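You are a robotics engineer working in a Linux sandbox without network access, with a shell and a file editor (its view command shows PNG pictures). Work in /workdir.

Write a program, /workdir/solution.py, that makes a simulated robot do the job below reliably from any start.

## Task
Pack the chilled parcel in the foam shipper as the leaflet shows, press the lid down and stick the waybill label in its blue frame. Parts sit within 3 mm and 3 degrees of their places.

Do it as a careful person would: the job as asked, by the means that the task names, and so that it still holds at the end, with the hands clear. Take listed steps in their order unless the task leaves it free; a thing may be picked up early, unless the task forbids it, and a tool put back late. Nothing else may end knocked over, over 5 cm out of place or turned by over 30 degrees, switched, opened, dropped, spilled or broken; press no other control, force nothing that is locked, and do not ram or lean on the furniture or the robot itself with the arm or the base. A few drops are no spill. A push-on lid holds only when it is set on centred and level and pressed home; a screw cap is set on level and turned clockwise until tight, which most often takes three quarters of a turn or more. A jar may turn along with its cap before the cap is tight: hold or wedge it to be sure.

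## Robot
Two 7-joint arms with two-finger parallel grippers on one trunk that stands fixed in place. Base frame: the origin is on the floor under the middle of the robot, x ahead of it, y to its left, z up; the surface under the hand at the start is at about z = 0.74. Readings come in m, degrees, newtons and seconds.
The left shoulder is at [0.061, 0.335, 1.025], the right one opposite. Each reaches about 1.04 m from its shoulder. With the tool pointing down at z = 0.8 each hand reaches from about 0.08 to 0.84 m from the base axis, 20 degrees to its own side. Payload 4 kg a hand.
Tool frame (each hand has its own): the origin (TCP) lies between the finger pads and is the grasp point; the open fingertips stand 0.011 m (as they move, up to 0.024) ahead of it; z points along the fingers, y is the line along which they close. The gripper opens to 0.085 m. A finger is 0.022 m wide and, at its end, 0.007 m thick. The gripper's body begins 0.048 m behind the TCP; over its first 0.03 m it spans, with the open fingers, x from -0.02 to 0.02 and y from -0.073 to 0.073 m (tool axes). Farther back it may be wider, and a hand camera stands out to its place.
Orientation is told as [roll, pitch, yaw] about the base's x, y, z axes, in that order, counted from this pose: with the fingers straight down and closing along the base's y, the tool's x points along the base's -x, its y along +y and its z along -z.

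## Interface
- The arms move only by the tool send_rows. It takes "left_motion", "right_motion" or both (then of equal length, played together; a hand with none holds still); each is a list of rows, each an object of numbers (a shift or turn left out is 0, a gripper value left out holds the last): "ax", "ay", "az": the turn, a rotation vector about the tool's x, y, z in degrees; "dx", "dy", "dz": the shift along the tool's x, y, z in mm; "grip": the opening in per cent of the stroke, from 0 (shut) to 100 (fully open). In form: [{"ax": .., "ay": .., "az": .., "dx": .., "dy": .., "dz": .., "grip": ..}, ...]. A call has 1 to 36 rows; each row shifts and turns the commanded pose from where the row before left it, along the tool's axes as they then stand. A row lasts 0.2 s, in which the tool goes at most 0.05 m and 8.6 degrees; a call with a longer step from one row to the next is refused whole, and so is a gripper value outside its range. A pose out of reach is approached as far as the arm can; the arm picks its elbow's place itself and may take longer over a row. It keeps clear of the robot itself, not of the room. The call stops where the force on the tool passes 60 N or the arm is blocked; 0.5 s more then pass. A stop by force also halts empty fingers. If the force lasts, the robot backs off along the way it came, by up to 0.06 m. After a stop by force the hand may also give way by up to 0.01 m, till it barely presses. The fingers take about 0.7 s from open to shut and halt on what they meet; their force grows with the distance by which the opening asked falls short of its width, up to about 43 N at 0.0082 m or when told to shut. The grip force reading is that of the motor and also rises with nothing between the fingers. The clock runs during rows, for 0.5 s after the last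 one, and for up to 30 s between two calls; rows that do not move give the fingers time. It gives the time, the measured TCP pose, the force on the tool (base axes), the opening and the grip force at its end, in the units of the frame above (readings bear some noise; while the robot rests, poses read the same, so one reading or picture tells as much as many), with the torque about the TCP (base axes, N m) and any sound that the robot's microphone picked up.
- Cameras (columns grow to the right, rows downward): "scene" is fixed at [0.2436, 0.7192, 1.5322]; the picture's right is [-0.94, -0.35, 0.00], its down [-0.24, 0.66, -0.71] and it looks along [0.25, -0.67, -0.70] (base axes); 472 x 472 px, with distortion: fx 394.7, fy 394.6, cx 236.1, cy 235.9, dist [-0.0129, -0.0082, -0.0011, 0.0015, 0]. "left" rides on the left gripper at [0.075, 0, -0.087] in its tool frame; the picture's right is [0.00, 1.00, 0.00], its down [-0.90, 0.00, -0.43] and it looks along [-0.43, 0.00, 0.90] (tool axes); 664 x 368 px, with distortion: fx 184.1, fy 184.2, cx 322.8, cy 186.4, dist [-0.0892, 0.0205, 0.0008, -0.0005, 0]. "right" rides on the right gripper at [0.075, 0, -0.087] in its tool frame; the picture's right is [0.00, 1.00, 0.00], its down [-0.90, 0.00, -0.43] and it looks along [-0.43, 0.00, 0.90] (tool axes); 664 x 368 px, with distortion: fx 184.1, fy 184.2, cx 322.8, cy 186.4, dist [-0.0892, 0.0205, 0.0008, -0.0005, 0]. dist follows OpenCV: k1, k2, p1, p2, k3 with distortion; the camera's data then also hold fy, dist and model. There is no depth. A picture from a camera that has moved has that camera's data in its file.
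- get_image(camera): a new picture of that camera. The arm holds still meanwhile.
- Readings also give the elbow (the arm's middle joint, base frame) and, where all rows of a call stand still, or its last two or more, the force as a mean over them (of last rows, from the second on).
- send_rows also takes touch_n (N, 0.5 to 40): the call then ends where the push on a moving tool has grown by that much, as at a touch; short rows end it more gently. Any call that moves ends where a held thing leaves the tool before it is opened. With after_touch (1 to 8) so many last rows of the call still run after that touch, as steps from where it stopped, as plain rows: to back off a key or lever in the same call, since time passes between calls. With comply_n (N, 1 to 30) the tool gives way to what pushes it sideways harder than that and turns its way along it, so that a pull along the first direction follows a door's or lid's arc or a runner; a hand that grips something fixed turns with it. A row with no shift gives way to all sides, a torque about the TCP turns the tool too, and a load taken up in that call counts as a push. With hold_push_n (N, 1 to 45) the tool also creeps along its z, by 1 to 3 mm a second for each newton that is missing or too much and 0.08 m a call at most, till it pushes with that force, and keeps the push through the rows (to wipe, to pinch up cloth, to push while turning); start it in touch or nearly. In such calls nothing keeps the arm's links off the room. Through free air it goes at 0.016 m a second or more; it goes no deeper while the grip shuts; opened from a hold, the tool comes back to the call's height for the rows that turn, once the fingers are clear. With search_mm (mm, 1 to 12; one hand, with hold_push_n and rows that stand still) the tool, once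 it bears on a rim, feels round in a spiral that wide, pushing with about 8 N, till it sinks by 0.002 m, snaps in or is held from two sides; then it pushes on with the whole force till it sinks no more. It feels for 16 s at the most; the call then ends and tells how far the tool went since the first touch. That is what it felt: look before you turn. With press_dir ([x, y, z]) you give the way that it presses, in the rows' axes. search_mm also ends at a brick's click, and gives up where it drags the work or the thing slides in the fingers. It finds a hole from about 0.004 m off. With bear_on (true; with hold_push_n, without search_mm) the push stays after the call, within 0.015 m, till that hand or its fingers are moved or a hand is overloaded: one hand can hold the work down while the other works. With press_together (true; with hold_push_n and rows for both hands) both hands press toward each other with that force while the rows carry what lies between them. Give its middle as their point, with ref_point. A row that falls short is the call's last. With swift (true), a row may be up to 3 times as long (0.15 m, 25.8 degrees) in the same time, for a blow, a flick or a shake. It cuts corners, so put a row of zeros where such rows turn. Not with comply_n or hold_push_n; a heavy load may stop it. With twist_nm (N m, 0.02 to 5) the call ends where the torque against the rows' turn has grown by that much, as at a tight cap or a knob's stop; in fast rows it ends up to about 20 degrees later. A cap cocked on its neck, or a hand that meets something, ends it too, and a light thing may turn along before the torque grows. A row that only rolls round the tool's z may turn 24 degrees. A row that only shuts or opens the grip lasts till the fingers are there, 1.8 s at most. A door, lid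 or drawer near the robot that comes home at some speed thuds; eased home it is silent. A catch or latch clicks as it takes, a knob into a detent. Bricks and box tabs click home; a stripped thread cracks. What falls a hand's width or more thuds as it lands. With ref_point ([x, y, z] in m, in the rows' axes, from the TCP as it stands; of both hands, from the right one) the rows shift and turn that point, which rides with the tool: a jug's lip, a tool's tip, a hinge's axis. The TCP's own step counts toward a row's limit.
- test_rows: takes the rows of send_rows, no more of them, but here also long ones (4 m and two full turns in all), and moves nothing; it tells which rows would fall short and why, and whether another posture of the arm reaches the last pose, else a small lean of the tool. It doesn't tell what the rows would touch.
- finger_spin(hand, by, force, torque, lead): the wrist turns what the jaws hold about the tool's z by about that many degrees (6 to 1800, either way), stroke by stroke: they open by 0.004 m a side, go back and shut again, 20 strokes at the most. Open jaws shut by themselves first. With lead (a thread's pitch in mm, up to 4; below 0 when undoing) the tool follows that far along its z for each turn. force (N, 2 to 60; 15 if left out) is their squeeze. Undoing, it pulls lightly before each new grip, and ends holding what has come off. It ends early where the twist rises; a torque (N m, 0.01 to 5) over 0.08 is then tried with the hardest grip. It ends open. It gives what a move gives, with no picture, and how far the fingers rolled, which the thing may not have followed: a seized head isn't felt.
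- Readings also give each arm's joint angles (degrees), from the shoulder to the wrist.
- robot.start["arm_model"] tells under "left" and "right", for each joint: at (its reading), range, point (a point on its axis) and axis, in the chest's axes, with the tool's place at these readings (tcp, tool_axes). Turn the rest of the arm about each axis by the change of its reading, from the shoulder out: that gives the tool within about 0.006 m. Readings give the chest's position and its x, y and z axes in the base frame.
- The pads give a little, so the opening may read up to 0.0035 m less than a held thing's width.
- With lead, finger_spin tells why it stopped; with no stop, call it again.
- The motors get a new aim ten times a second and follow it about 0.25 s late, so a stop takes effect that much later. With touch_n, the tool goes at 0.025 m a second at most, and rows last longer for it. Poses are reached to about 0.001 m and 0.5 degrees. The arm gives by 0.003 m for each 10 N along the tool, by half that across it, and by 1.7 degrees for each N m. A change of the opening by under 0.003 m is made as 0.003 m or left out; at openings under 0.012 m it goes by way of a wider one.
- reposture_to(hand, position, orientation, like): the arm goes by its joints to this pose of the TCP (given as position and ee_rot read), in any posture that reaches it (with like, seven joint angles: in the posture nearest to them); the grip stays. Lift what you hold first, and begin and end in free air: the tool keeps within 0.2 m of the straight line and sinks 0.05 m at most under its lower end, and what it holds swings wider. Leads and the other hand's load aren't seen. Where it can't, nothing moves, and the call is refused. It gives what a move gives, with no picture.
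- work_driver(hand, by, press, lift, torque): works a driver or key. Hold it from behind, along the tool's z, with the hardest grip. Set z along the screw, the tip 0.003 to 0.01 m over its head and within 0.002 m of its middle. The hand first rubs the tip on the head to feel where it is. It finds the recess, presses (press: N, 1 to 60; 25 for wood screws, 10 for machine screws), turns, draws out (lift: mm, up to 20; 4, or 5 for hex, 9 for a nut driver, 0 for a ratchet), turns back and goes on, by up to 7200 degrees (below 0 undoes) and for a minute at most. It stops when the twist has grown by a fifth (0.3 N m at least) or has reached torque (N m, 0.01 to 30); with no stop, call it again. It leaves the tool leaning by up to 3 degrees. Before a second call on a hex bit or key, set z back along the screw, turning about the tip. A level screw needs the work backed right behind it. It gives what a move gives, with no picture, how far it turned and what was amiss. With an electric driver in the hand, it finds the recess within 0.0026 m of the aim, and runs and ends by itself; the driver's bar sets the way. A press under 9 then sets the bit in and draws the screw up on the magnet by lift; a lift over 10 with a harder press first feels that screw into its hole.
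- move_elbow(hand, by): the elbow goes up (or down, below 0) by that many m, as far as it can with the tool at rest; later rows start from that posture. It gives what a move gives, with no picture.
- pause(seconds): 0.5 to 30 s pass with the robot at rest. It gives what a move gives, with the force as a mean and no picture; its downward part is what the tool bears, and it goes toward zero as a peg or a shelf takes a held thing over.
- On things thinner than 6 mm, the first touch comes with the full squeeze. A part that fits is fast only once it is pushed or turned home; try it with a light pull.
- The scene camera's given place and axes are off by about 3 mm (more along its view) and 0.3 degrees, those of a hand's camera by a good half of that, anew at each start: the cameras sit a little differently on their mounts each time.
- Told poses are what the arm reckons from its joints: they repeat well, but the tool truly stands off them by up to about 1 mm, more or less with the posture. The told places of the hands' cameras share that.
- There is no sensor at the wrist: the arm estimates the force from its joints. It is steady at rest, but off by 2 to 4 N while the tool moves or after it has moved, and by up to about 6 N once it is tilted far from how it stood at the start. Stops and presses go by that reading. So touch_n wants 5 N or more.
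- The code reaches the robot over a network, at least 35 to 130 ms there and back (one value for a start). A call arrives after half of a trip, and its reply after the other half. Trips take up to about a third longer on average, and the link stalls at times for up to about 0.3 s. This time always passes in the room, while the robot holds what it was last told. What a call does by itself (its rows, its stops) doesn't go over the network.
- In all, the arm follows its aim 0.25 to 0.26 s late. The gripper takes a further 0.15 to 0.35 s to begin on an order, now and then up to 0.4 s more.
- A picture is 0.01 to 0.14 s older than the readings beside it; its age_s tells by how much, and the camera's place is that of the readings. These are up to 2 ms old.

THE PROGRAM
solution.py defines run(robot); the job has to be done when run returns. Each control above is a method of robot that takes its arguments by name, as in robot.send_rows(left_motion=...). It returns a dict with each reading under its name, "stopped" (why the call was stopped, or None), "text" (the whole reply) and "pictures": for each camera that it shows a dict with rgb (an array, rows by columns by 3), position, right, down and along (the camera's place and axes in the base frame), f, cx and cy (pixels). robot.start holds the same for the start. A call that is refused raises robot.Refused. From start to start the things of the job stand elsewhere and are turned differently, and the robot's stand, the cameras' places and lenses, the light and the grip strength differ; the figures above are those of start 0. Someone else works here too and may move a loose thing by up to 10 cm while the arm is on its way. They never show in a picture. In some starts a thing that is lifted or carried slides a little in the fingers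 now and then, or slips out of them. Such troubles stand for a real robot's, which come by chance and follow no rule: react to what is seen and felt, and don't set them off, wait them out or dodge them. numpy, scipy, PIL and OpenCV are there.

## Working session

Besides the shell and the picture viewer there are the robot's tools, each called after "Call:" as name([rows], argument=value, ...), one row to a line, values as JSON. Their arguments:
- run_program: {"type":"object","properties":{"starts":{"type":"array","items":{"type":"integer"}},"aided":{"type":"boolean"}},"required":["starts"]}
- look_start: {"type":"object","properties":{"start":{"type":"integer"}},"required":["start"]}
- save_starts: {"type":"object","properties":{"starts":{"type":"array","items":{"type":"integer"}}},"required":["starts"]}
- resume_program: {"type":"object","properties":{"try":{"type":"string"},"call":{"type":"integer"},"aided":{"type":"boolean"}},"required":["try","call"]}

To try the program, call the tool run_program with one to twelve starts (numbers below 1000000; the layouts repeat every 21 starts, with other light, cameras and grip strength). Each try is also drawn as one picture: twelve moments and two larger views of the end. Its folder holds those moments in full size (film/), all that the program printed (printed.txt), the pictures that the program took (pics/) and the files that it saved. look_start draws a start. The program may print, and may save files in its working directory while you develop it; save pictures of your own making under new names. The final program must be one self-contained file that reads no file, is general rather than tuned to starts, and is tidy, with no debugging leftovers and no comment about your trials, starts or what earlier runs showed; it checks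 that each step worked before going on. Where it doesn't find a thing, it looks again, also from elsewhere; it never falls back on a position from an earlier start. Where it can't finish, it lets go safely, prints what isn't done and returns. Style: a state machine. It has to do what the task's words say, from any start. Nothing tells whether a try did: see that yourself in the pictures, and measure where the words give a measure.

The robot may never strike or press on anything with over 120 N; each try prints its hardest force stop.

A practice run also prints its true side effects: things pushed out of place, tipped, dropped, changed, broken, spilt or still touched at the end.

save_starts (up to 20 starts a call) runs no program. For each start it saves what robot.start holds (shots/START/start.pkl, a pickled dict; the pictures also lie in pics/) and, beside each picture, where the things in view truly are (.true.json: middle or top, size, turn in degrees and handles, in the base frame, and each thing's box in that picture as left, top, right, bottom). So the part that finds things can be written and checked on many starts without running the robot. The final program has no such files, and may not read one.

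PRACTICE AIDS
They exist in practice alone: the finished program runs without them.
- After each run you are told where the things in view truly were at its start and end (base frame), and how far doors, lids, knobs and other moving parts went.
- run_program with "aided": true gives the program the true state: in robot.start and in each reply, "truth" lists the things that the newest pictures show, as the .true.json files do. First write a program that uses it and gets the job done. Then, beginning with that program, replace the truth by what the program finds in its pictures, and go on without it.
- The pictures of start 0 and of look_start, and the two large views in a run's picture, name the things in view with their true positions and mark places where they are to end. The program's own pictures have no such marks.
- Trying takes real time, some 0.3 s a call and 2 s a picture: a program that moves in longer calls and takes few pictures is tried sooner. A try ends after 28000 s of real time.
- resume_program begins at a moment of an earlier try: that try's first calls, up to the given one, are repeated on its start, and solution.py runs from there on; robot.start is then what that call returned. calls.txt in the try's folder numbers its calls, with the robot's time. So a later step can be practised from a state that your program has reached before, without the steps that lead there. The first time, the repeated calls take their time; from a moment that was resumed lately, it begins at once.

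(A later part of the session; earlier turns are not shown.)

Call:
run_program(starts=[21,22,27,29,30,31,32,33,35,37,39,40], aided=true)

```text
start 21: the program ran to its end; ended at 642 s after 481 calls; force stops 0; side effects: none; picture: runs/025_start21/film.png
truly, at the start (base frame, m): foam shipper middle [0.571, -0.093, 0.771], turned -91.0 degrees; long divider middle [0.763, -0.07, 0.767], turned -90.0 degrees; short divider middle [0.725, -0.07, 0.767], turned -90.0 degrees; short divider middle [0.687, -0.07, 0.767], turned -90.0 degrees; chilli sauce bottle middle [0.387, -0.196, 0.779], turned 24.0 degrees; honey bottle middle [0.439, -0.112, 0.779], turned 86.0 degrees; chilli sauce bottle middle [0.592, -0.333, 0.779], turned -156.0 degrees; chilli sauce bottle middle [0.525, -0.457, 0.779], turned -10.0 degrees; honey bottle middle [0.638, -0.454, 0.779], turned 58.0 degrees; chilli sauce bottle middle [0.37, -0.359, 0.779], turned 145.0 degrees; ice brick middle [0.799, 0.25, 0.774], turned 16.0 degrees; ice brick middle [0.568, 0.326, 0.774], turned -56.0 degrees; ice brick middle [0.422, 0.388, 0.774], turned -174.0 degrees; ice brick middle [0.88, 0.264, 0.774], turned 146.0 degrees; foam lid middle [0.575, 0.169, 0.777], turned -1.0 degrees; waybill label middle [0.731, -0.323, 0.815], turned -104.0 degrees
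truly, at the end (base frame, m): foam shipper middle [0.572, -0.093, 0.771], turned -91.0 degrees; foam lid middle [0.571, -0.093, 0.831], turned -91.0 degrees; waybill label middle [0.61, -0.337, 0.74], turned -87.0 degrees; leaflet middle [0.889, -0.02, 0.873], turned -90.0 degrees; print head middle [0.555, -0.6, 0.765], turned -90.0 degrees; platen roller middle [0.495, -0.62, 0.755], turned -90.0 degrees; roll cover middle [0.66, -0.595, 0.785], turned -90.0 degrees; shelf divider middle [0.59, 0.542, 0.768], turned -90.0 degrees; shelf divider middle [0.59, 0.582, 0.768], turned -90.0 degrees; label feeder middle [0.748, -0.327, 0.777], turned -104.0 degrees
pinch_label: the fingers caught the feeder
sight_label: the label isn't on its feeder
sight_label: the label can't be reached
sight_label: the label can't be reached
sight_label: the label can't be reached
sight_label: the label can't be reached
sight_label: the label can't be reached
sight_label: the label can't be reached
sight_label: the label can't be reached
sight_label: the label can't be reached
sight_label: the label can't be reached
sight_label: the label can't be reached
sight_label: the label can't be reached
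sight_label: the label can't be reached
sight_label: the label can't be reached
gave up

start 22: the program ran to its end; ended at 708 s after 531 calls; force stops 0; side effects: none; picture: runs/025_start22/film.png
truly, at the start (base frame, m): foam shipper middle [0.441, -0.019, 0.771], turned 179.0 degrees; long divider middle [0.763, 0.03, 0.767], turned -90.0 degrees; short divider middle [0.725, 0.03, 0.767], turned -90.0 degrees; short divider middle [0.687, 0.03, 0.767], turned -90.0 degrees; chilli sauce bottle middle [0.439, -0.174, 0.779], turned -140.0 degrees; honey bottle middle [0.658, -0.117, 0.779], turned -2.0 degrees; chilli sauce bottle middle [0.584, -0.163, 0.779], turned -13.0 degrees; chilli sauce bottle middle [0.767, -0.371, 0.779], turned -164.0 degrees; honey bottle middle [0.44, -0.34, 0.779], turned -113.0 degrees; chilli sauce bottle middle [0.528, -0.249, 0.779], turned -150.0 degrees; ice brick middle [0.665, 0.395, 0.774], turned -122.0 degrees; ice brick middle [0.877, 0.392, 0.774], turned -53.0 degrees; ice brick middle [0.593, 0.279, 0.774], turned -31.0 degrees; ice brick middle [0.49, 0.157, 0.774], turned -156.0 degrees; foam lid middle [0.399, 0.346, 0.777], turned 25.0 degrees; waybill label middle [0.716, -0.232, 0.815], turned -94.0 degrees
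truly, at the end (base frame, m): foam shipper middle [0.443, -0.022, 0.771], turned 179.0 degrees; foam lid middle [0.442, -0.021, 0.831], turned -1.0 degrees; waybill label middle [0.716, -0.232, 0.815], turned -94.0 degrees; platen roller middle [0.495, -0.52, 0.755], turned -90.0 degrees; print head middle [0.555, -0.5, 0.765], turned -90.0 degrees; label feeder middle [0.734, -0.234, 0.777], turned -94.0 degrees; roll cover middle [0.66, -0.495, 0.785], turned -90.0 degrees; leaflet middle [0.897, 0.081, 0.873], turned -90.0 degrees; printer body middle [0.605, -0.723, 0.775], turned -90.0 degrees
carry: the left arm was stopped on its way
carry: the honey bottle has slipped out
insert: the honey bottle doesn't go in
insert: the honey bottle doesn't go in
inspect_lid: the lid isn't seated
inspect_lid: the lid isn't seated
approach: the lid isn't where it was
approach: the lid isn't where it was
inspect_lid: the lid isn't seated
approach: the lid isn't where it was
approach: the lid isn't where it was
approach: the lid isn't where it was
approach: the lid isn't where it was
approach: the lid isn't where it was
approach: the lid isn't where it was
gave up

start 27: the program ran to its end; ended at 853 s after 632 calls; force stops 0; side effects: none; picture: runs/025_start27/film.png
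truly, at the start (base frame, m): foam shipper middle [0.619, -0.153, 0.771], turned -87.0 degrees; long divider middle [0.813, -0.12, 0.767], turned -90.0 degrees; short divider middle [0.775, -0.12, 0.767], turned -90.0 degrees; short divider middle [0.737, -0.12, 0.767], turned -90.0 degrees; chilli sauce bottle middle [0.399, -0.287, 0.779], turned 169.0 degrees; honey bottle middle [0.464, -0.171, 0.779], turned -19.0 degrees; chilli sauce bottle middle [0.658, -0.412, 0.779], turned 99.0 degrees; chilli sauce bottle middle [0.543, -0.43, 0.779], turned -73.0 degrees; honey bottle middle [0.828, -0.491, 0.779], turned -152.0 degrees; chilli sauce bottle middle [0.361, -0.427, 0.779], turned -17.0 degrees; ice brick middle [0.866, 0.241, 0.774], turned -117.0 degrees; ice brick middle [0.67, 0.292, 0.774], turned -37.0 degrees; ice brick middle [0.742, 0.261, 0.774], turned -73.0 degrees; ice brick middle [0.472, 0.24, 0.774], turned 10.0 degrees; foam lid middle [0.675, 0.131, 0.777], turned 0.0 degrees; waybill label middle [0.778, -0.365, 0.815], turned -84.0 degrees
truly, at the end (base frame, m): foam shipper middle [0.624, -0.152, 0.771], turned -87.0 degrees; foam lid middle [0.625, -0.153, 0.831], turned -87.0 degrees; waybill label middle [0.625, -0.152, 0.85], turned 3.0 degrees; code plate middle [0.525, 0.52, 0.763], turned -90.0 degrees; leaflet middle [0.93, -0.048, 0.873], turned -91.0 degrees; code plate middle [0.525, 0.624, 0.763], turned -90.0 degrees; shelf divider middle [0.64, 0.492, 0.768], turned -90.0 degrees; shelf divider middle [0.64, 0.532, 0.768], turned -90.0 degrees; shelf divider middle [0.64, 0.572, 0.768], turned -90.0 degrees; shelf divider middle [0.64, 0.612, 0.768], turned -90.0 degrees; shelf divider middle [0.64, 0.652,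 0.768], turned -90.0 degrees; label feeder middle [0.795, -0.363, 0.777], turned -84.0 degrees

start 29: the program ran to its end; ended at 157 s after 129 calls; force stops 0; side effects: none; picture: runs/025_start29/film.png
truly, at the start (base frame, m): foam shipper middle [0.396, -0.175, 0.771], turned -155.0 degrees; long divider middle [0.763, -0.17, 0.767], turned -90.0 degrees; short divider middle [0.725, -0.17, 0.767], turned -90.0 degrees; short divider middle [0.687, -0.17, 0.767], turned -90.0 degrees; chilli sauce bottle middle [0.652, -0.31, 0.779], turned 106.0 degrees; honey bottle middle [0.63, -0.233, 0.779], turned 3.0 degrees; chilli sauce bottle middle [0.623, -0.573, 0.779], turned 5.0 degrees; chilli sauce bottle middle [0.275, -0.511, 0.779], turned -51.0 degrees; honey bottle middle [0.479, -0.366, 0.779], turned 171.0 degrees; chilli sauce bottle middle [0.558, -0.473, 0.779], turned -10.0 degrees; ice brick middle [0.526, 0.278, 0.774], turned 143.0 degrees; ice brick middle [0.311, 0.149, 0.774], turned 74.0 degrees; ice brick middle [0.706, 0.259, 0.774], turned -171.0 degrees; ice brick middle [0.582, 0.198, 0.774], turned -81.0 degrees; foam lid middle [0.608, 0.068, 0.777], turned -4.0 degrees; waybill label middle [0.705, -0.433, 0.815], turned -122.0 degrees
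truly, at the end (base frame, m): foam shipper middle [0.396, -0.175, 0.771], turned -155.0 degrees; long divider middle [0.763, -0.17, 0.767], turned -90.0 degrees; short divider middle [0.725, -0.17, 0.767], turned -90.0 degrees; short divider middle [0.687, -0.17, 0.767], turned -90.0 degrees; chilli sauce bottle middle [0.652, -0.31, 0.779], turned 106.0 degrees; honey bottle middle [0.63, -0.233, 0.779], turned 3.0 degrees; chilli sauce bottle middle [0.623, -0.573, 0.779], turned 5.0 degrees; chilli sauce bottle middle [0.275, -0.511, 0.779], turned -51.0 degrees; honey bottle middle [0.479, -0.366, 0.779], turned 171.0 degrees; chilli sauce bottle middle [0.558, -0.473, 0.779], turned -10.0 degrees; ice brick middle [0.526, 0.278, 0.774], turned 143.0 degrees; ice brick middle [0.311, 0.149, 0.774], turned 74.0 degrees; ice brick middle [0.706, 0.259, 0.774], turned -171.0 degrees; ice brick middle [0.582, 0.198, 0.774], turned -81.0 degrees; foam lid middle [0.608, 0.068, 0.777], turned -4.0 degrees; waybill label middle [0.705, -0.433, 0.815], turned -122.0 degrees
gave up

start 30: the program ran to its end; ended at 631 s after 448 calls; force stops 0; side effects: none; picture: runs/025_start30/film.png
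truly, at the start (base frame, m): foam shipper middle [0.397, -0.002, 0.771], turned 4.0 degrees; long divider middle [0.763, -0.02, 0.767], turned -90.0 degrees; short divider middle [0.725, -0.02, 0.767], turned -90.0 degrees; short divider middle [0.687, -0.02, 0.767], turned -90.0 degrees; chilli sauce bottle middle [0.34, -0.158, 0.779], turned 86.0 degrees; honey bottle middle [0.607, -0.15, 0.779], turned -146.0 degrees; chilli sauce bottle middle [0.609, -0.4, 0.779], turned -125.0 degrees; chilli sauce bottle middle [0.46, -0.381, 0.779], turned -177.0 degrees; honey bottle middle [0.512, -0.234, 0.779], turned 153.0 degrees; chilli sauce bottle middle [0.459, -0.143, 0.779], turned -68.0 degrees; ice brick middle [0.385, 0.226, 0.774], turned 61.0 degrees; ice brick middle [0.713, 0.382, 0.774], turned -1.0 degrees; ice brick middle [0.646, 0.362, 0.774], turned -121.0 degrees; ice brick middle [0.848, 0.337, 0.774], turned -26.0 degrees; foam lid middle [0.603, 0.227, 0.777], turned -8.0 degrees; waybill label middle [0.731, -0.292, 0.815], turned -89.0 degrees
truly, at the end (base frame, m): foam shipper middle [0.398, -0.002, 0.771], turned 4.0 degrees; foam lid middle [0.398, -0.002, 0.831], turned 4.0 degrees; waybill label middle [0.745, -0.118, 0.762], turned -2.0 degrees; label feeder middle [0.749, -0.292, 0.777], turned -89.0 degrees; leaflet middle [0.882, 0.019, 0.873], turned -89.0 degrees; post cap middle [0.355, 0.589, 0.747], turned -90.0 degrees; code plate middle [0.475, 0.62, 0.763], turned -90.0 degrees; shelf divider middle [0.59, 0.592, 0.768], turned -90.0 degrees; post cap middle [0.355, 0.645, 0.747], turned -90.0 degrees; shelf divider middle [0.59, 0.632, 0.768], turned -90.0 degrees; post cap middle [0.355, 0.701, 0.747], turned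 -90.0 degrees; shelf divider middle [0.59, 0.672, 0.768], turned -90.0 degrees; code plate middle [0.475, 0.724, 0.763], turned -90.0 degrees; roll cover middle [0.66, -0.545, 0.785], turned -90.0 degrees; shelf divider middle [0.59, 0.712, 0.768], turned -90.0 degrees; shelf divider middle [0.59, 0.752, 0.768], turned -90.0 degrees
lay_label: reposture_to was refused: it found no way there; nothing moved
sight_label: the label isn't on its feeder
sight_label: the label isn't on its feeder
sight_label: the label isn't on its feeder
gave up

start 31: the program ran to its end; ended at 192 s after 149 calls; force stops 0; side effects: cold long is still touched; picture: runs/025_start31/film.png
truly, at the start (base frame, m): foam shipper middle [0.421, -0.077, 0.771], turned 6.0 degrees; long divider middle [0.763, -0.07, 0.767], turned -90.0 degrees; short divider middle [0.725, -0.07, 0.767], turned -90.0 degrees; short divider middle [0.687, -0.07, 0.767], turned -90.0 degrees; chilli sauce bottle middle [0.604, -0.312, 0.779], turned 128.0 degrees; honey bottle middle [0.357, -0.409, 0.779], turned 121.0 degrees; chilli sauce bottle middle [0.427, -0.305, 0.779], turned 159.0 degrees; chilli sauce bottle middle [0.733, -0.433, 0.779], turned 6.0 degrees; honey bottle middle [0.553, -0.475, 0.779], turned -26.0 degrees; chilli sauce bottle middle [0.623, -0.088, 0.779], turned 74.0 degrees; ice brick middle [0.731, 0.309, 0.774], turned -114.0 degrees; ice brick middle [0.405, 0.085, 0.774], turned -119.0 degrees; ice brick middle [0.884, 0.272, 0.774], turned -55.0 degrees; ice brick middle [0.542, 0.303, 0.774], turned -142.0 degrees; foam lid middle [0.622, 0.157, 0.777], turned 4.0 degrees; waybill label middle [0.74, -0.308, 0.815], turned -92.0 degrees
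truly, at the end (base frame, m): foam shipper middle [0.422, -0.083, 0.771], turned 9.0 degrees; long divider middle [0.429, -0.082, 0.791], turned -171.0 degrees; short divider middle [0.725, -0.07, 0.767], turned -90.0 degrees; short divider middle [0.687, -0.07, 0.767], turned -90.0 degrees; chilli sauce bottle middle [0.604, -0.312, 0.779], turned 128.0 degrees; honey bottle middle [0.357, -0.409, 0.779], turned 121.0 degrees; chilli sauce bottle middle [0.427, -0.305, 0.779], turned 159.0 degrees; chilli sauce bottle middle [0.733, -0.433, 0.779], turned 6.0 degrees; honey bottle middle [0.553, -0.475, 0.779], turned -26.0 degrees; chilli sauce bottle middle [0.623, -0.088, 0.779], turned 74.0 degrees; ice brick middle [0.731, 0.309, 0.774], turned -114.0 degrees; ice brick middle [0.405, 0.085, 0.774], turned -119.0 degrees; ice brick middle [0.884, 0.272, 0.774], turned -55.0 degrees; ice brick middle [0.542, 0.303, 0.774], turned -142.0 degrees; foam lid middle [0.622, 0.157, 0.777], turned 4.0 degrees; waybill label middle [0.74, -0.308, 0.815], turned -92.0 degrees
insert: the long divider doesn't go in
insert: the long divider doesn't go in
insert: the long divider doesn't go in
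insert: the long divider doesn't go in
insert: the long divider doesn't go in
insert: the long divider doesn't go in
insert: the long divider doesn't go in
insert: the long divider doesn't go in
insert: the long divider doesn't go in
insert: the long divider doesn't go in
insert: the long divider doesn't go in
insert: the long divider doesn't go in
insert: the long divider doesn't go in
insert: the long divider doesn't go in
insert: the long divider doesn't go in
gave up

start 32: the program ran to its end; ended at 617 s after 441 calls; force stops 0; side effects: none; picture: runs/025_start32/film.png
truly, at the start (base frame, m): foam shipper middle [0.581, -0.056, 0.771], turned -87.0 degrees; long divider middle [0.763, -0.07, 0.767], turned -90.0 degrees; short divider middle [0.725, -0.07, 0.767], turned -90.0 degrees; short divider middle [0.687, -0.07, 0.767], turned -90.0 degrees; chilli sauce bottle middle [0.449, -0.336, 0.779], turned 9.0 degrees; honey bottle middle [0.386, -0.065, 0.779], turned 14.0 degrees; chilli sauce bottle middle [0.618, -0.266, 0.779], turned -134.0 degrees; chilli sauce bottle middle [0.558, -0.406, 0.779], turned 14.0 degrees; honey bottle middle [0.471, -0.467, 0.779], turned 118.0 degrees; chilli sauce bottle middle [0.371, -0.156, 0.779], turned 121.0 degrees; ice brick middle [0.428, 0.215, 0.774], turned 25.0 degrees; ice brick middle [0.703, 0.355, 0.774], turned 165.0 degrees; ice brick middle [0.454, 0.335, 0.774], turned 35.0 degrees; ice brick middle [0.589, 0.305, 0.774], turned -77.0 degrees; foam lid middle [0.636, 0.184, 0.777], turned -1.0 degrees; waybill label middle [0.768, -0.368, 0.815], turned -66.0 degrees
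truly, at the end (base frame, m): foam shipper middle [0.581, -0.055, 0.771], turned -87.0 degrees; long divider middle [0.581, -0.055, 0.777], turned -87.0 degrees; short divider middle [0.579, -0.025, 0.777], turned -177.0 degrees; short divider middle [0.583, -0.085, 0.777], turned -177.0 degrees; chilli sauce bottle middle [0.609, 0.007, 0.794], turned 72.0 degrees; honey bottle middle [0.611, -0.053, 0.794], turned -45.0 degrees; chilli sauce bottle middle [0.547, 0.004, 0.794], turned 103.0 degrees; honey bottle middle [0.551, -0.056, 0.794], turned 122.0 degrees; chilli sauce bottle middle [0.553, -0.118, 0.794], turned 94.0 degrees; ice brick middle [0.616, -0.161, 0.789], turned -87.0 degrees; ice brick middle [0.543, 0.05, 0.789], turned 93.0 degrees; ice brick middle [0.605, 0.054, 0.789], turned 93.0 degrees; ice brick middle [0.555, -0.164, 0.789], turned -87.0 degrees; foam lid middle [0.666, -0.107, 0.834], turned -6.0 degrees; waybill label middle [0.768, -0.368, 0.815], turned -66.0 degrees; print head middle [0.555, -0.6, 0.765], turned -90.0 degrees
seek_shipper: the shipper isn't in sight
set_lid: it met something above its place
inspect_lid: the lid isn't seated
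gave up

start 33: the program ran to its end; ended at 668 s after 411 calls; force stops 0; side effects: cold label is still touched; picture: runs/025_start33/film.png
truly, at the start (base frame, m): foam shipper middle [0.504, 0.023, 0.771], turned -13.0 degrees; long divider middle [0.763, 0.03, 0.767], turned -90.0 degrees; short divider middle [0.725, 0.03, 0.767], turned -90.0 degrees; short divider middle [0.687, 0.03, 0.767], turned -90.0 degrees; chilli sauce bottle middle [0.487, -0.173, 0.779], turned 53.0 degrees; honey bottle middle [0.639, -0.15, 0.779], turned -58.0 degrees; chilli sauce bottle middle [0.615, -0.244, 0.779], turned -16.0 degrees; chilli sauce bottle middle [0.56, -0.375, 0.779], turned -68.0 degrees; honey bottle middle [0.361, -0.192, 0.779], turned -28.0 degrees; chilli sauce bottle middle [0.53, -0.288, 0.779], turned 61.0 degrees; ice brick middle [0.444, 0.28, 0.774], turned -101.0 degrees; ice brick middle [0.617, 0.421, 0.774], turned 168.0 degrees; ice brick middle [0.318, 0.375, 0.774], turned 149.0 degrees; ice brick middle [0.472, 0.212, 0.774], turned 53.0 degrees; foam lid middle [0.791, 0.478, 0.777], turned 81.0 degrees; waybill label middle [0.785, -0.251, 0.815], turned -105.0 degrees
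truly, at the end (base frame, m): foam shipper middle [0.467, 0.032, 0.771], turned -12.0 degrees; ice brick middle [0.357, 0.026, 0.789], turned -12.0 degrees; ice brick middle [0.369, 0.086, 0.789], turned 168.0 degrees; foam lid middle [0.508, 0.024, 0.835], turned -13.0 degrees; waybill label middle [0.41, -0.41, 0.957], turned -180.0 degrees; platen roller middle [0.495, -0.52, 0.755], turned -90.0 degrees; print head middle [0.555, -0.5, 0.765], turned -90.0 degrees; leaflet middle [0.889, 0.049, 0.873], turned -91.0 degrees; roll cover middle [0.66, -0.495, 0.785], turned -90.0 degrees; label feeder middle [0.802, -0.256, 0.777], turned -105.0 degrees; printer body middle [0.605, -0.723, 0.775], turned -90.0 degrees

start 35: the program ran to its end; ended at 703 s after 508 calls; force stops 0; side effects: none; picture: runs/025_start35/film.png
truly, at the start (base frame, m): foam shipper middle [0.505, -0.103, 0.771], turned -91.0 degrees; long divider middle [0.813, -0.12, 0.767], turned -90.0 degrees; short divider middle [0.775, -0.12, 0.767], turned -90.0 degrees; short divider middle [0.737, -0.12, 0.767], turned -90.0 degrees; chilli sauce bottle middle [0.398, -0.418, 0.779], turned -79.0 degrees; honey bottle middle [0.625, -0.316, 0.779], turned -178.0 degrees; chilli sauce bottle middle [0.674, -0.22, 0.779], turned 89.0 degrees; chilli sauce bottle middle [0.831, -0.525, 0.779], turned -141.0 degrees; honey bottle middle [0.654, -0.414, 0.779], turned -18.0 degrees; chilli sauce bottle middle [0.416, -0.31, 0.779], turned 7.0 degrees; ice brick middle [0.526, 0.354, 0.774], turned -40.0 degrees; ice brick middle [0.742, 0.287, 0.774], turned -109.0 degrees; ice brick middle [0.491, 0.219, 0.774], turned -132.0 degrees; ice brick middle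 [0.614, 0.292, 0.774], turned 164.0 degrees; foam lid middle [0.688, 0.155, 0.777], turned 1.0 degrees; waybill label middle [0.768, -0.39, 0.815], turned -90.0 degrees
truly, at the end (base frame, m): foam shipper middle [0.508, -0.106, 0.771], turned -91.0 degrees; foam lid middle [0.508, -0.106, 0.831], turned -91.0 degrees; waybill label middle [0.508, -0.106, 0.85], turned -1.0 degrees; platen roller middle [0.545, -0.67, 0.755], turned -90.0 degrees; print head middle [0.605, -0.65, 0.765], turned -90.0 degrees; roll cover middle [0.71, -0.645, 0.785], turned -90.0 degrees; leaflet middle [0.942, 0.025, 0.873], turned -89.0 degrees; label feeder middle [0.786, -0.39, 0.777], turned -90.0 degrees
seek_shipper: the shipper isn't in sight
seek_shipper: the shipper isn't in sight
seek_shipper: the shipper isn't in sight
seek_shipper: the shipper isn't in sight
seek_shipper: the shipper isn't in sight
seek_shipper: the shipper isn't in sight
seek_shipper: the shipper isn't in sight
seek_shipper: the shipper isn't in sight
seek_shipper: the shipper isn't in sight
seek_shipper: the shipper isn't in sight

start 37: the program ran to its end; ended at 562 s after 392 calls; force stops 0; side effects: none; picture: runs/025_start37/film.png
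truly, at the start (base frame, m): foam shipper middle [0.578, -0.131, 0.771], turned -91.0 degrees; long divider middle [0.763, -0.12, 0.767], turned -90.0 degrees; short divider middle [0.725, -0.12, 0.767], turned -90.0 degrees; short divider middle [0.687, -0.12, 0.767], turned -90.0 degrees; chilli sauce bottle middle [0.402, -0.106, 0.779], turned -34.0 degrees; honey bottle middle [0.396, -0.235, 0.779], turned 81.0 degrees; chilli sauce bottle middle [0.601, -0.393, 0.779], turned 74.0 degrees; chilli sauce bottle middle [0.493, -0.413, 0.779], turned 28.0 degrees; honey bottle middle [0.401, -0.422, 0.779], turned 109.0 degrees; chilli sauce bottle middle [0.445, -0.327, 0.779], turned -91.0 degrees; ice brick middle [0.531, 0.281, 0.774], turned 69.0 degrees; ice brick middle [0.727, 0.296, 0.774], turned -129.0 degrees; ice brick middle [0.445, 0.291, 0.774], turned -108.0 degrees; ice brick middle [0.418, 0.036, 0.774], turned 68.0 degrees; foam lid middle [0.621, 0.142, 0.777], turned 7.0 degrees; waybill label middle [0.729, -0.404, 0.815], turned -93.0 degrees
truly, at the end (base frame, m): foam shipper middle [0.577, -0.131, 0.771], turned -91.0 degrees; long divider middle [0.577, -0.131, 0.777], turned -91.0 degrees; short divider middle [0.577, -0.101, 0.777], turned 179.0 degrees; short divider middle [0.576, -0.162, 0.777], turned 179.0 degrees; honey bottle middle [0.608, -0.131, 0.794], turned 57.0 degrees; chilli sauce bottle middle [0.608, -0.071, 0.794], turned 134.0 degrees; chilli sauce bottle middle [0.548, -0.07, 0.794], turned 30.0 degrees; honey bottle middle [0.547, -0.131, 0.794], turned 109.0 degrees; ice brick middle [0.546, -0.023, 0.789], turned -91.0 degrees; ice brick middle [0.608, -0.024, 0.789], turned -91.0 degrees; foam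 lid middle [0.634, -0.203, 0.85], turned -6.0 degrees; waybill label middle [0.729, -0.404, 0.815], turned -93.0 degrees; print head middle [0.555, -0.65, 0.765], turned -90.0 degrees; platen roller middle [0.495, -0.67, 0.755], turned -90.0 degrees; roll cover middle [0.66, -0.645, 0.785], turned -90.0 degrees; label feeder middle [0.747, -0.405, 0.777], turned -93.0 degrees
inspect_lid: the lid isn't seated
gave up

start 39: the program ran to its end; ended at 369 s after 274 calls; force stops 0; side effects: none; picture: runs/025_start39/film.png
truly, at the start (base frame, m): foam shipper middle [0.477, -0.037, 0.771], turned -171.0 degrees; long divider middle [0.763, -0.07, 0.767], turned -90.0 degrees; short divider middle [0.725, -0.07, 0.767], turned -90.0 degrees; short divider middle [0.687, -0.07, 0.767], turned -90.0 degrees; chilli sauce bottle middle [0.321, -0.244, 0.779], turned -73.0 degrees; honey bottle middle [0.62, -0.342, 0.779], turned 125.0 degrees; chilli sauce bottle middle [0.796, -0.45, 0.779], turned -147.0 degrees; chilli sauce bottle middle [0.366, -0.37, 0.779], turned 87.0 degrees; honey bottle middle [0.368, -0.467, 0.779], turned 117.0 degrees; chilli sauce bottle middle [0.488, -0.245, 0.779], turned -69.0 degrees; ice brick middle [0.737, 0.284, 0.774], turned 39.0 degrees; ice brick middle [0.616, 0.326, 0.774], turned -35.0 degrees; ice brick middle [0.408, 0.351, 0.774], turned -7.0 degrees; ice brick middle [0.678, 0.369, 0.774], turned -27.0 degrees; foam lid middle [0.53, 0.175, 0.777], turned -8.0 degrees; waybill label middle [0.758, -0.33, 0.815], turned -77.0 degrees
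truly, at the end (base frame, m): foam shipper middle [0.478, -0.037, 0.771], turned -171.0 degrees; long divider middle [0.477, -0.037, 0.777], turned -171.0 degrees; short divider middle [0.507, -0.032, 0.777], turned -81.0 degrees; short divider middle [0.447, -0.042, 0.777], turned -81.0 degrees; chilli sauce bottle middle [0.414, -0.017, 0.794], turned -94.0 degrees; honey bottle middle [0.483, -0.066, 0.794], turned -169.0 degrees; chilli sauce bottle middle [0.817, -0.538, 0.779], turned -150.0 degrees; chilli sauce bottle middle [0.543, -0.057, 0.794], turned 126.0 degrees; honey bottle middle [0.472, -0.007, 0.794], turned -115.0 degrees; chilli sauce bottle middle [0.423, -0.076, 0.794], turned -60.0 degrees; ice brick middle [0.737, 0.284, 0.774], turned 39.0 degrees; ice brick middle [0.616, 0.326, 0.774], turned -35.0 degrees; ice brick middle [0.408, 0.351, 0.774], turned -7.0 degrees; ice brick middle [0.678, 0.369, 0.774], turned -27.0 degrees; foam lid middle [0.53, 0.175, 0.777], turned -8.0 degrees; waybill label middle [0.758, -0.33, 0.815], turned -77.0 degrees
gave up

start 40: the program ran to its end; ended at 601 s after 446 calls; force stops 0; side effects: none; picture: runs/025_start40/film.png
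truly, at the start (base frame, m): foam shipper middle [0.629, -0.02, 0.771], turned -89.0 degrees; long divider middle [0.813, -0.02, 0.767], turned -90.0 degrees; short divider middle [0.775, -0.02, 0.767], turned -90.0 degrees; short divider middle [0.737, -0.02, 0.767], turned -90.0 degrees; chilli sauce bottle middle [0.763, -0.212, 0.779], turned 133.0 degrees; honey bottle middle [0.611, -0.223, 0.779], turned -120.0 degrees; chilli sauce bottle middle [0.417, -0.145, 0.779], turned -76.0 degrees; chilli sauce bottle middle [0.476, -0.371, 0.779], turned -131.0 degrees; honey bottle middle [0.463, -0.289, 0.779], turned 86.0 degrees; chilli sauce bottle middle [0.45, 0.007, 0.779], turned 18.0 degrees; ice brick middle [0.519, 0.365, 0.774], turned 78.0 degrees; ice brick middle [0.357, 0.192, 0.774], turned 25.0 degrees; ice brick middle [0.682, 0.386, 0.774], turned 50.0 degrees; ice brick middle [0.765, 0.355, 0.774], turned -3.0 degrees; foam lid middle [0.667, 0.226, 0.777], turned 2.0 degrees; waybill label middle [0.729, -0.34, 0.815], turned -109.0 degrees
truly, at the end (base frame, m): foam shipper middle [0.63, -0.021, 0.771], turned -89.0 degrees; long divider middle [0.63, -0.021, 0.777], turned -89.0 degrees; short divider middle [0.629, 0.009, 0.777], turned -179.0 degrees; short divider middle [0.63, -0.051, 0.777], turned -179.0 degrees; chilli sauce bottle middle [0.601, -0.082, 0.794], turned 164.0 degrees; honey bottle middle [0.661, -0.02, 0.794], turned -149.0 degrees; chilli sauce bottle middle [0.658, 0.041, 0.794], turned -75.0 degrees; chilli sauce bottle middle [0.599, 0.04, 0.794], turned -129.0 degrees; honey bottle middle [0.6, -0.021, 0.794], turned 58.0 degrees; chilli sauce bottle middle [0.662, -0.079, 0.794], turned 19.0 degrees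; ice brick middle [0.657, 0.089, 0.789], turned 91.0 degrees; ice brick middle [0.662, -0.128, 0.789], turned -89.0 degrees; ice brick middle [0.596, 0.088, 0.789], turned 91.0 degrees; ice brick middle [0.602, -0.129, 0.789], turned -89.0 degrees; foam lid middle [0.552, -0.274, 0.777], turned -16.0 degrees; waybill label middle [0.545, -0.274, 0.796], turned 74.0 degrees
seek_shipper: the shipper isn't in sight
seek_shipper: the shipper isn't in sight
seek_shipper: the shipper isn't in sight
seek_shipper: the shipper isn't in sight
seek_shipper: the shipper isn't in sight
seek_shipper: the shipper isn't in sight
lay_label: the label didn't come down
sight_label: the label can't be reached
sight_label: the label can't be reached
sight_label: the label can't be reached
sight_label: the label can't be reached
sight_label: the label can't be reached
sight_label: the label can't be reached
sight_label: the label can't be reached
sight_label: the label can't be reached
gave up
```

```bash
cd /workdir/dev && python3 ev2.py 025
```

```text
025_start21 t ['641.9'] parts 13 worst 2.4 [0.1, -2.4, 0.0] ice b ang 1.0 lid ([0.0, -1.0, -0.0], 0) label ([243.3, 43.3], -86.0) pull None repos 0
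      ! the fingers caught the feeder
      ! the label isn't on its feeder
      ! the label can't be reached
      ! the label can't be reached
      ! the label can't be reached
      ! the label can't be reached
      ! the label can't be reached
      ! the label can't be reached
      ! the label can't be reached
      ! the label can't be reached
      ! the label can't be reached
      ! the label can't be reached
      ! the label can't be reached
      ! the label can't be reached
      ! the label can't be reached
025_start22 t ['707.8'] parts 13 worst 1.5 [-0.1, -1.5, 0.0] chill ang 0.0 lid ([1.0, -1.0, -0.0], 0) label ([277.6, -206.2], -3.0) pull None repos 0
      ! the left arm was stopped on its way
      ! the honey bottle has slipped out
      ! the honey bottle doesn't go in
      ! the honey bottle doesn't go in
      ! the lid isn't seated
      ! the lid isn't seated
      ! the lid isn't where it was
      ! the lid isn't where it was
      ! the lid isn't seated
      ! the lid isn't where it was
      ! the lid isn't where it was
      ! the lid isn't where it was
      ! the lid isn't where it was
      ! the lid isn't where it was
      ! the lid isn't where it was
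025_start27 t ['852.5'] parts 13 worst 2.3 [2.3, 0.4, 0.0] chill ang 1.4210854715202004e-14 lid ([1.0, -0.1, -0.0], 0) label ([-0.9, 1.1], 0.0) pull ('0', '[0.74, 0.803]') repos 0
025_start29 t ['157.3'] parts 0  ang 0 lid ([-294.8, -130.6, -54.0], 0) label ([131.7, -493.0], -28.0) pull None repos 0
025_start30 t ['631.4'] parts 13 worst 2.0 [0.5, -1.9, 0.0] chill ang 1.0 lid ([0.0, 0.0, -0.0], 0) label ([338.1, -139.9], 84.0) pull None repos 0
      ! reposture_to was refused: it found no way there; nothing moved
      ! the label isn't on its feeder
      ! the label isn't on its feeder
      ! the label isn't on its feeder
025_start31 t ['192.3'] parts 0  ang 0 lid ([233.9, 204.9, -54.0], 0) label ([85.3, -472.1], -6.0) pull None repos 0
      ! the long divider doesn't go in
      ! the long divider doesn't go in
      ! the long divider doesn't go in
      ! the long divider doesn't go in
      ! the long divider doesn't go in
      ! the long divider doesn't go in
      ! the long divider doesn't go in
      ! the long divider doesn't go in
      ! the long divider doesn't go in
      ! the long divider doesn't go in
      ! the long divider doesn't go in
      ! the long divider doesn't go in
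      ! the long divider doesn't go in
      ! the long divider doesn't go in
      ! the long divider doesn't go in
025_start32 t ['616.9'] parts 13 worst 2.1 [0.7, -2.0, 0.0] ice b ang 1.4210854715202004e-14 lid ([56.4, 82.2, 3.0], 20) label ([128.7, -248.9], 30.0) pull None repos 0
      ! the shipper isn't in sight
      ! it met something above its place
      ! the lid isn't seated
025_start33 t ['668.2'] parts 13 worst 2.5 [-0.2, 2.5, 0.0] ice b ang 1.0 lid ([42.7, 1.7, 4.0], 2) label ([2.9, -443.7], -77.0) pull ('0', '[0.74, 0.803]') repos 0
025_start35 t ['702.9'] parts 13 worst 2.6 [0.1, -2.6, 0.0] ice b ang 1.4210854715202004e-14 lid ([1.0, 0.0, -0.0], 0) label ([0.0, 0.0], 0.0) pull ('7', '[0.74, 0.834]') repos 0
      ! the shipper isn't in sight
      ! the shipper isn't in sight
      ! the shipper isn't in sight
      ! the shipper isn't in sight
      ! the shipper isn't in sight
      ! the shipper isn't in sight
      ! the shipper isn't in sight
      ! the shipper isn't in sight
      ! the shipper isn't in sight
      ! the shipper isn't in sight
025_start37 t ['561.5'] parts 13 worst 2.4 [0.1, -2.4, 0.0] ice b ang 1.4210854715202004e-14 lid ([71.0, 58.2, 19.0], 15) label ([115.5, -190.0], 3.0) pull None repos 0
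      ! the lid isn't seated
025_start39 t ['368.8'] parts 8 worst 1.4 [1.4, 0.1, 0.0] short ang 1 lid ([-84.5, -201.3, -54.0], 0) label ([296.1, -468.4], 21.0) pull None repos 0
025_start40 t ['601.0'] parts 13 worst 2.6 [-2.1, -1.6, 0.0] ice b ang 2.842170943040401e-14 lid ([251.6, -82.4, -54.0], 0) label ([-6.7, -1.9], 0.0) pull None repos 0
      ! the shipper isn't in sight
      ! the shipper isn't in sight
      ! the shipper isn't in sight
      ! the shipper isn't in sight
      ! the shipper isn't in sight
      ! the shipper isn't in sight
      ! the label didn't come down
      ! the label can't be reached
      ! the label can't be reached
      ! the label can't be reached
      ! the label can't be reached
      ! the label can't be reached
      ! the label can't be reached
      ! the label can't be reached
      ! the label can't be reached
```

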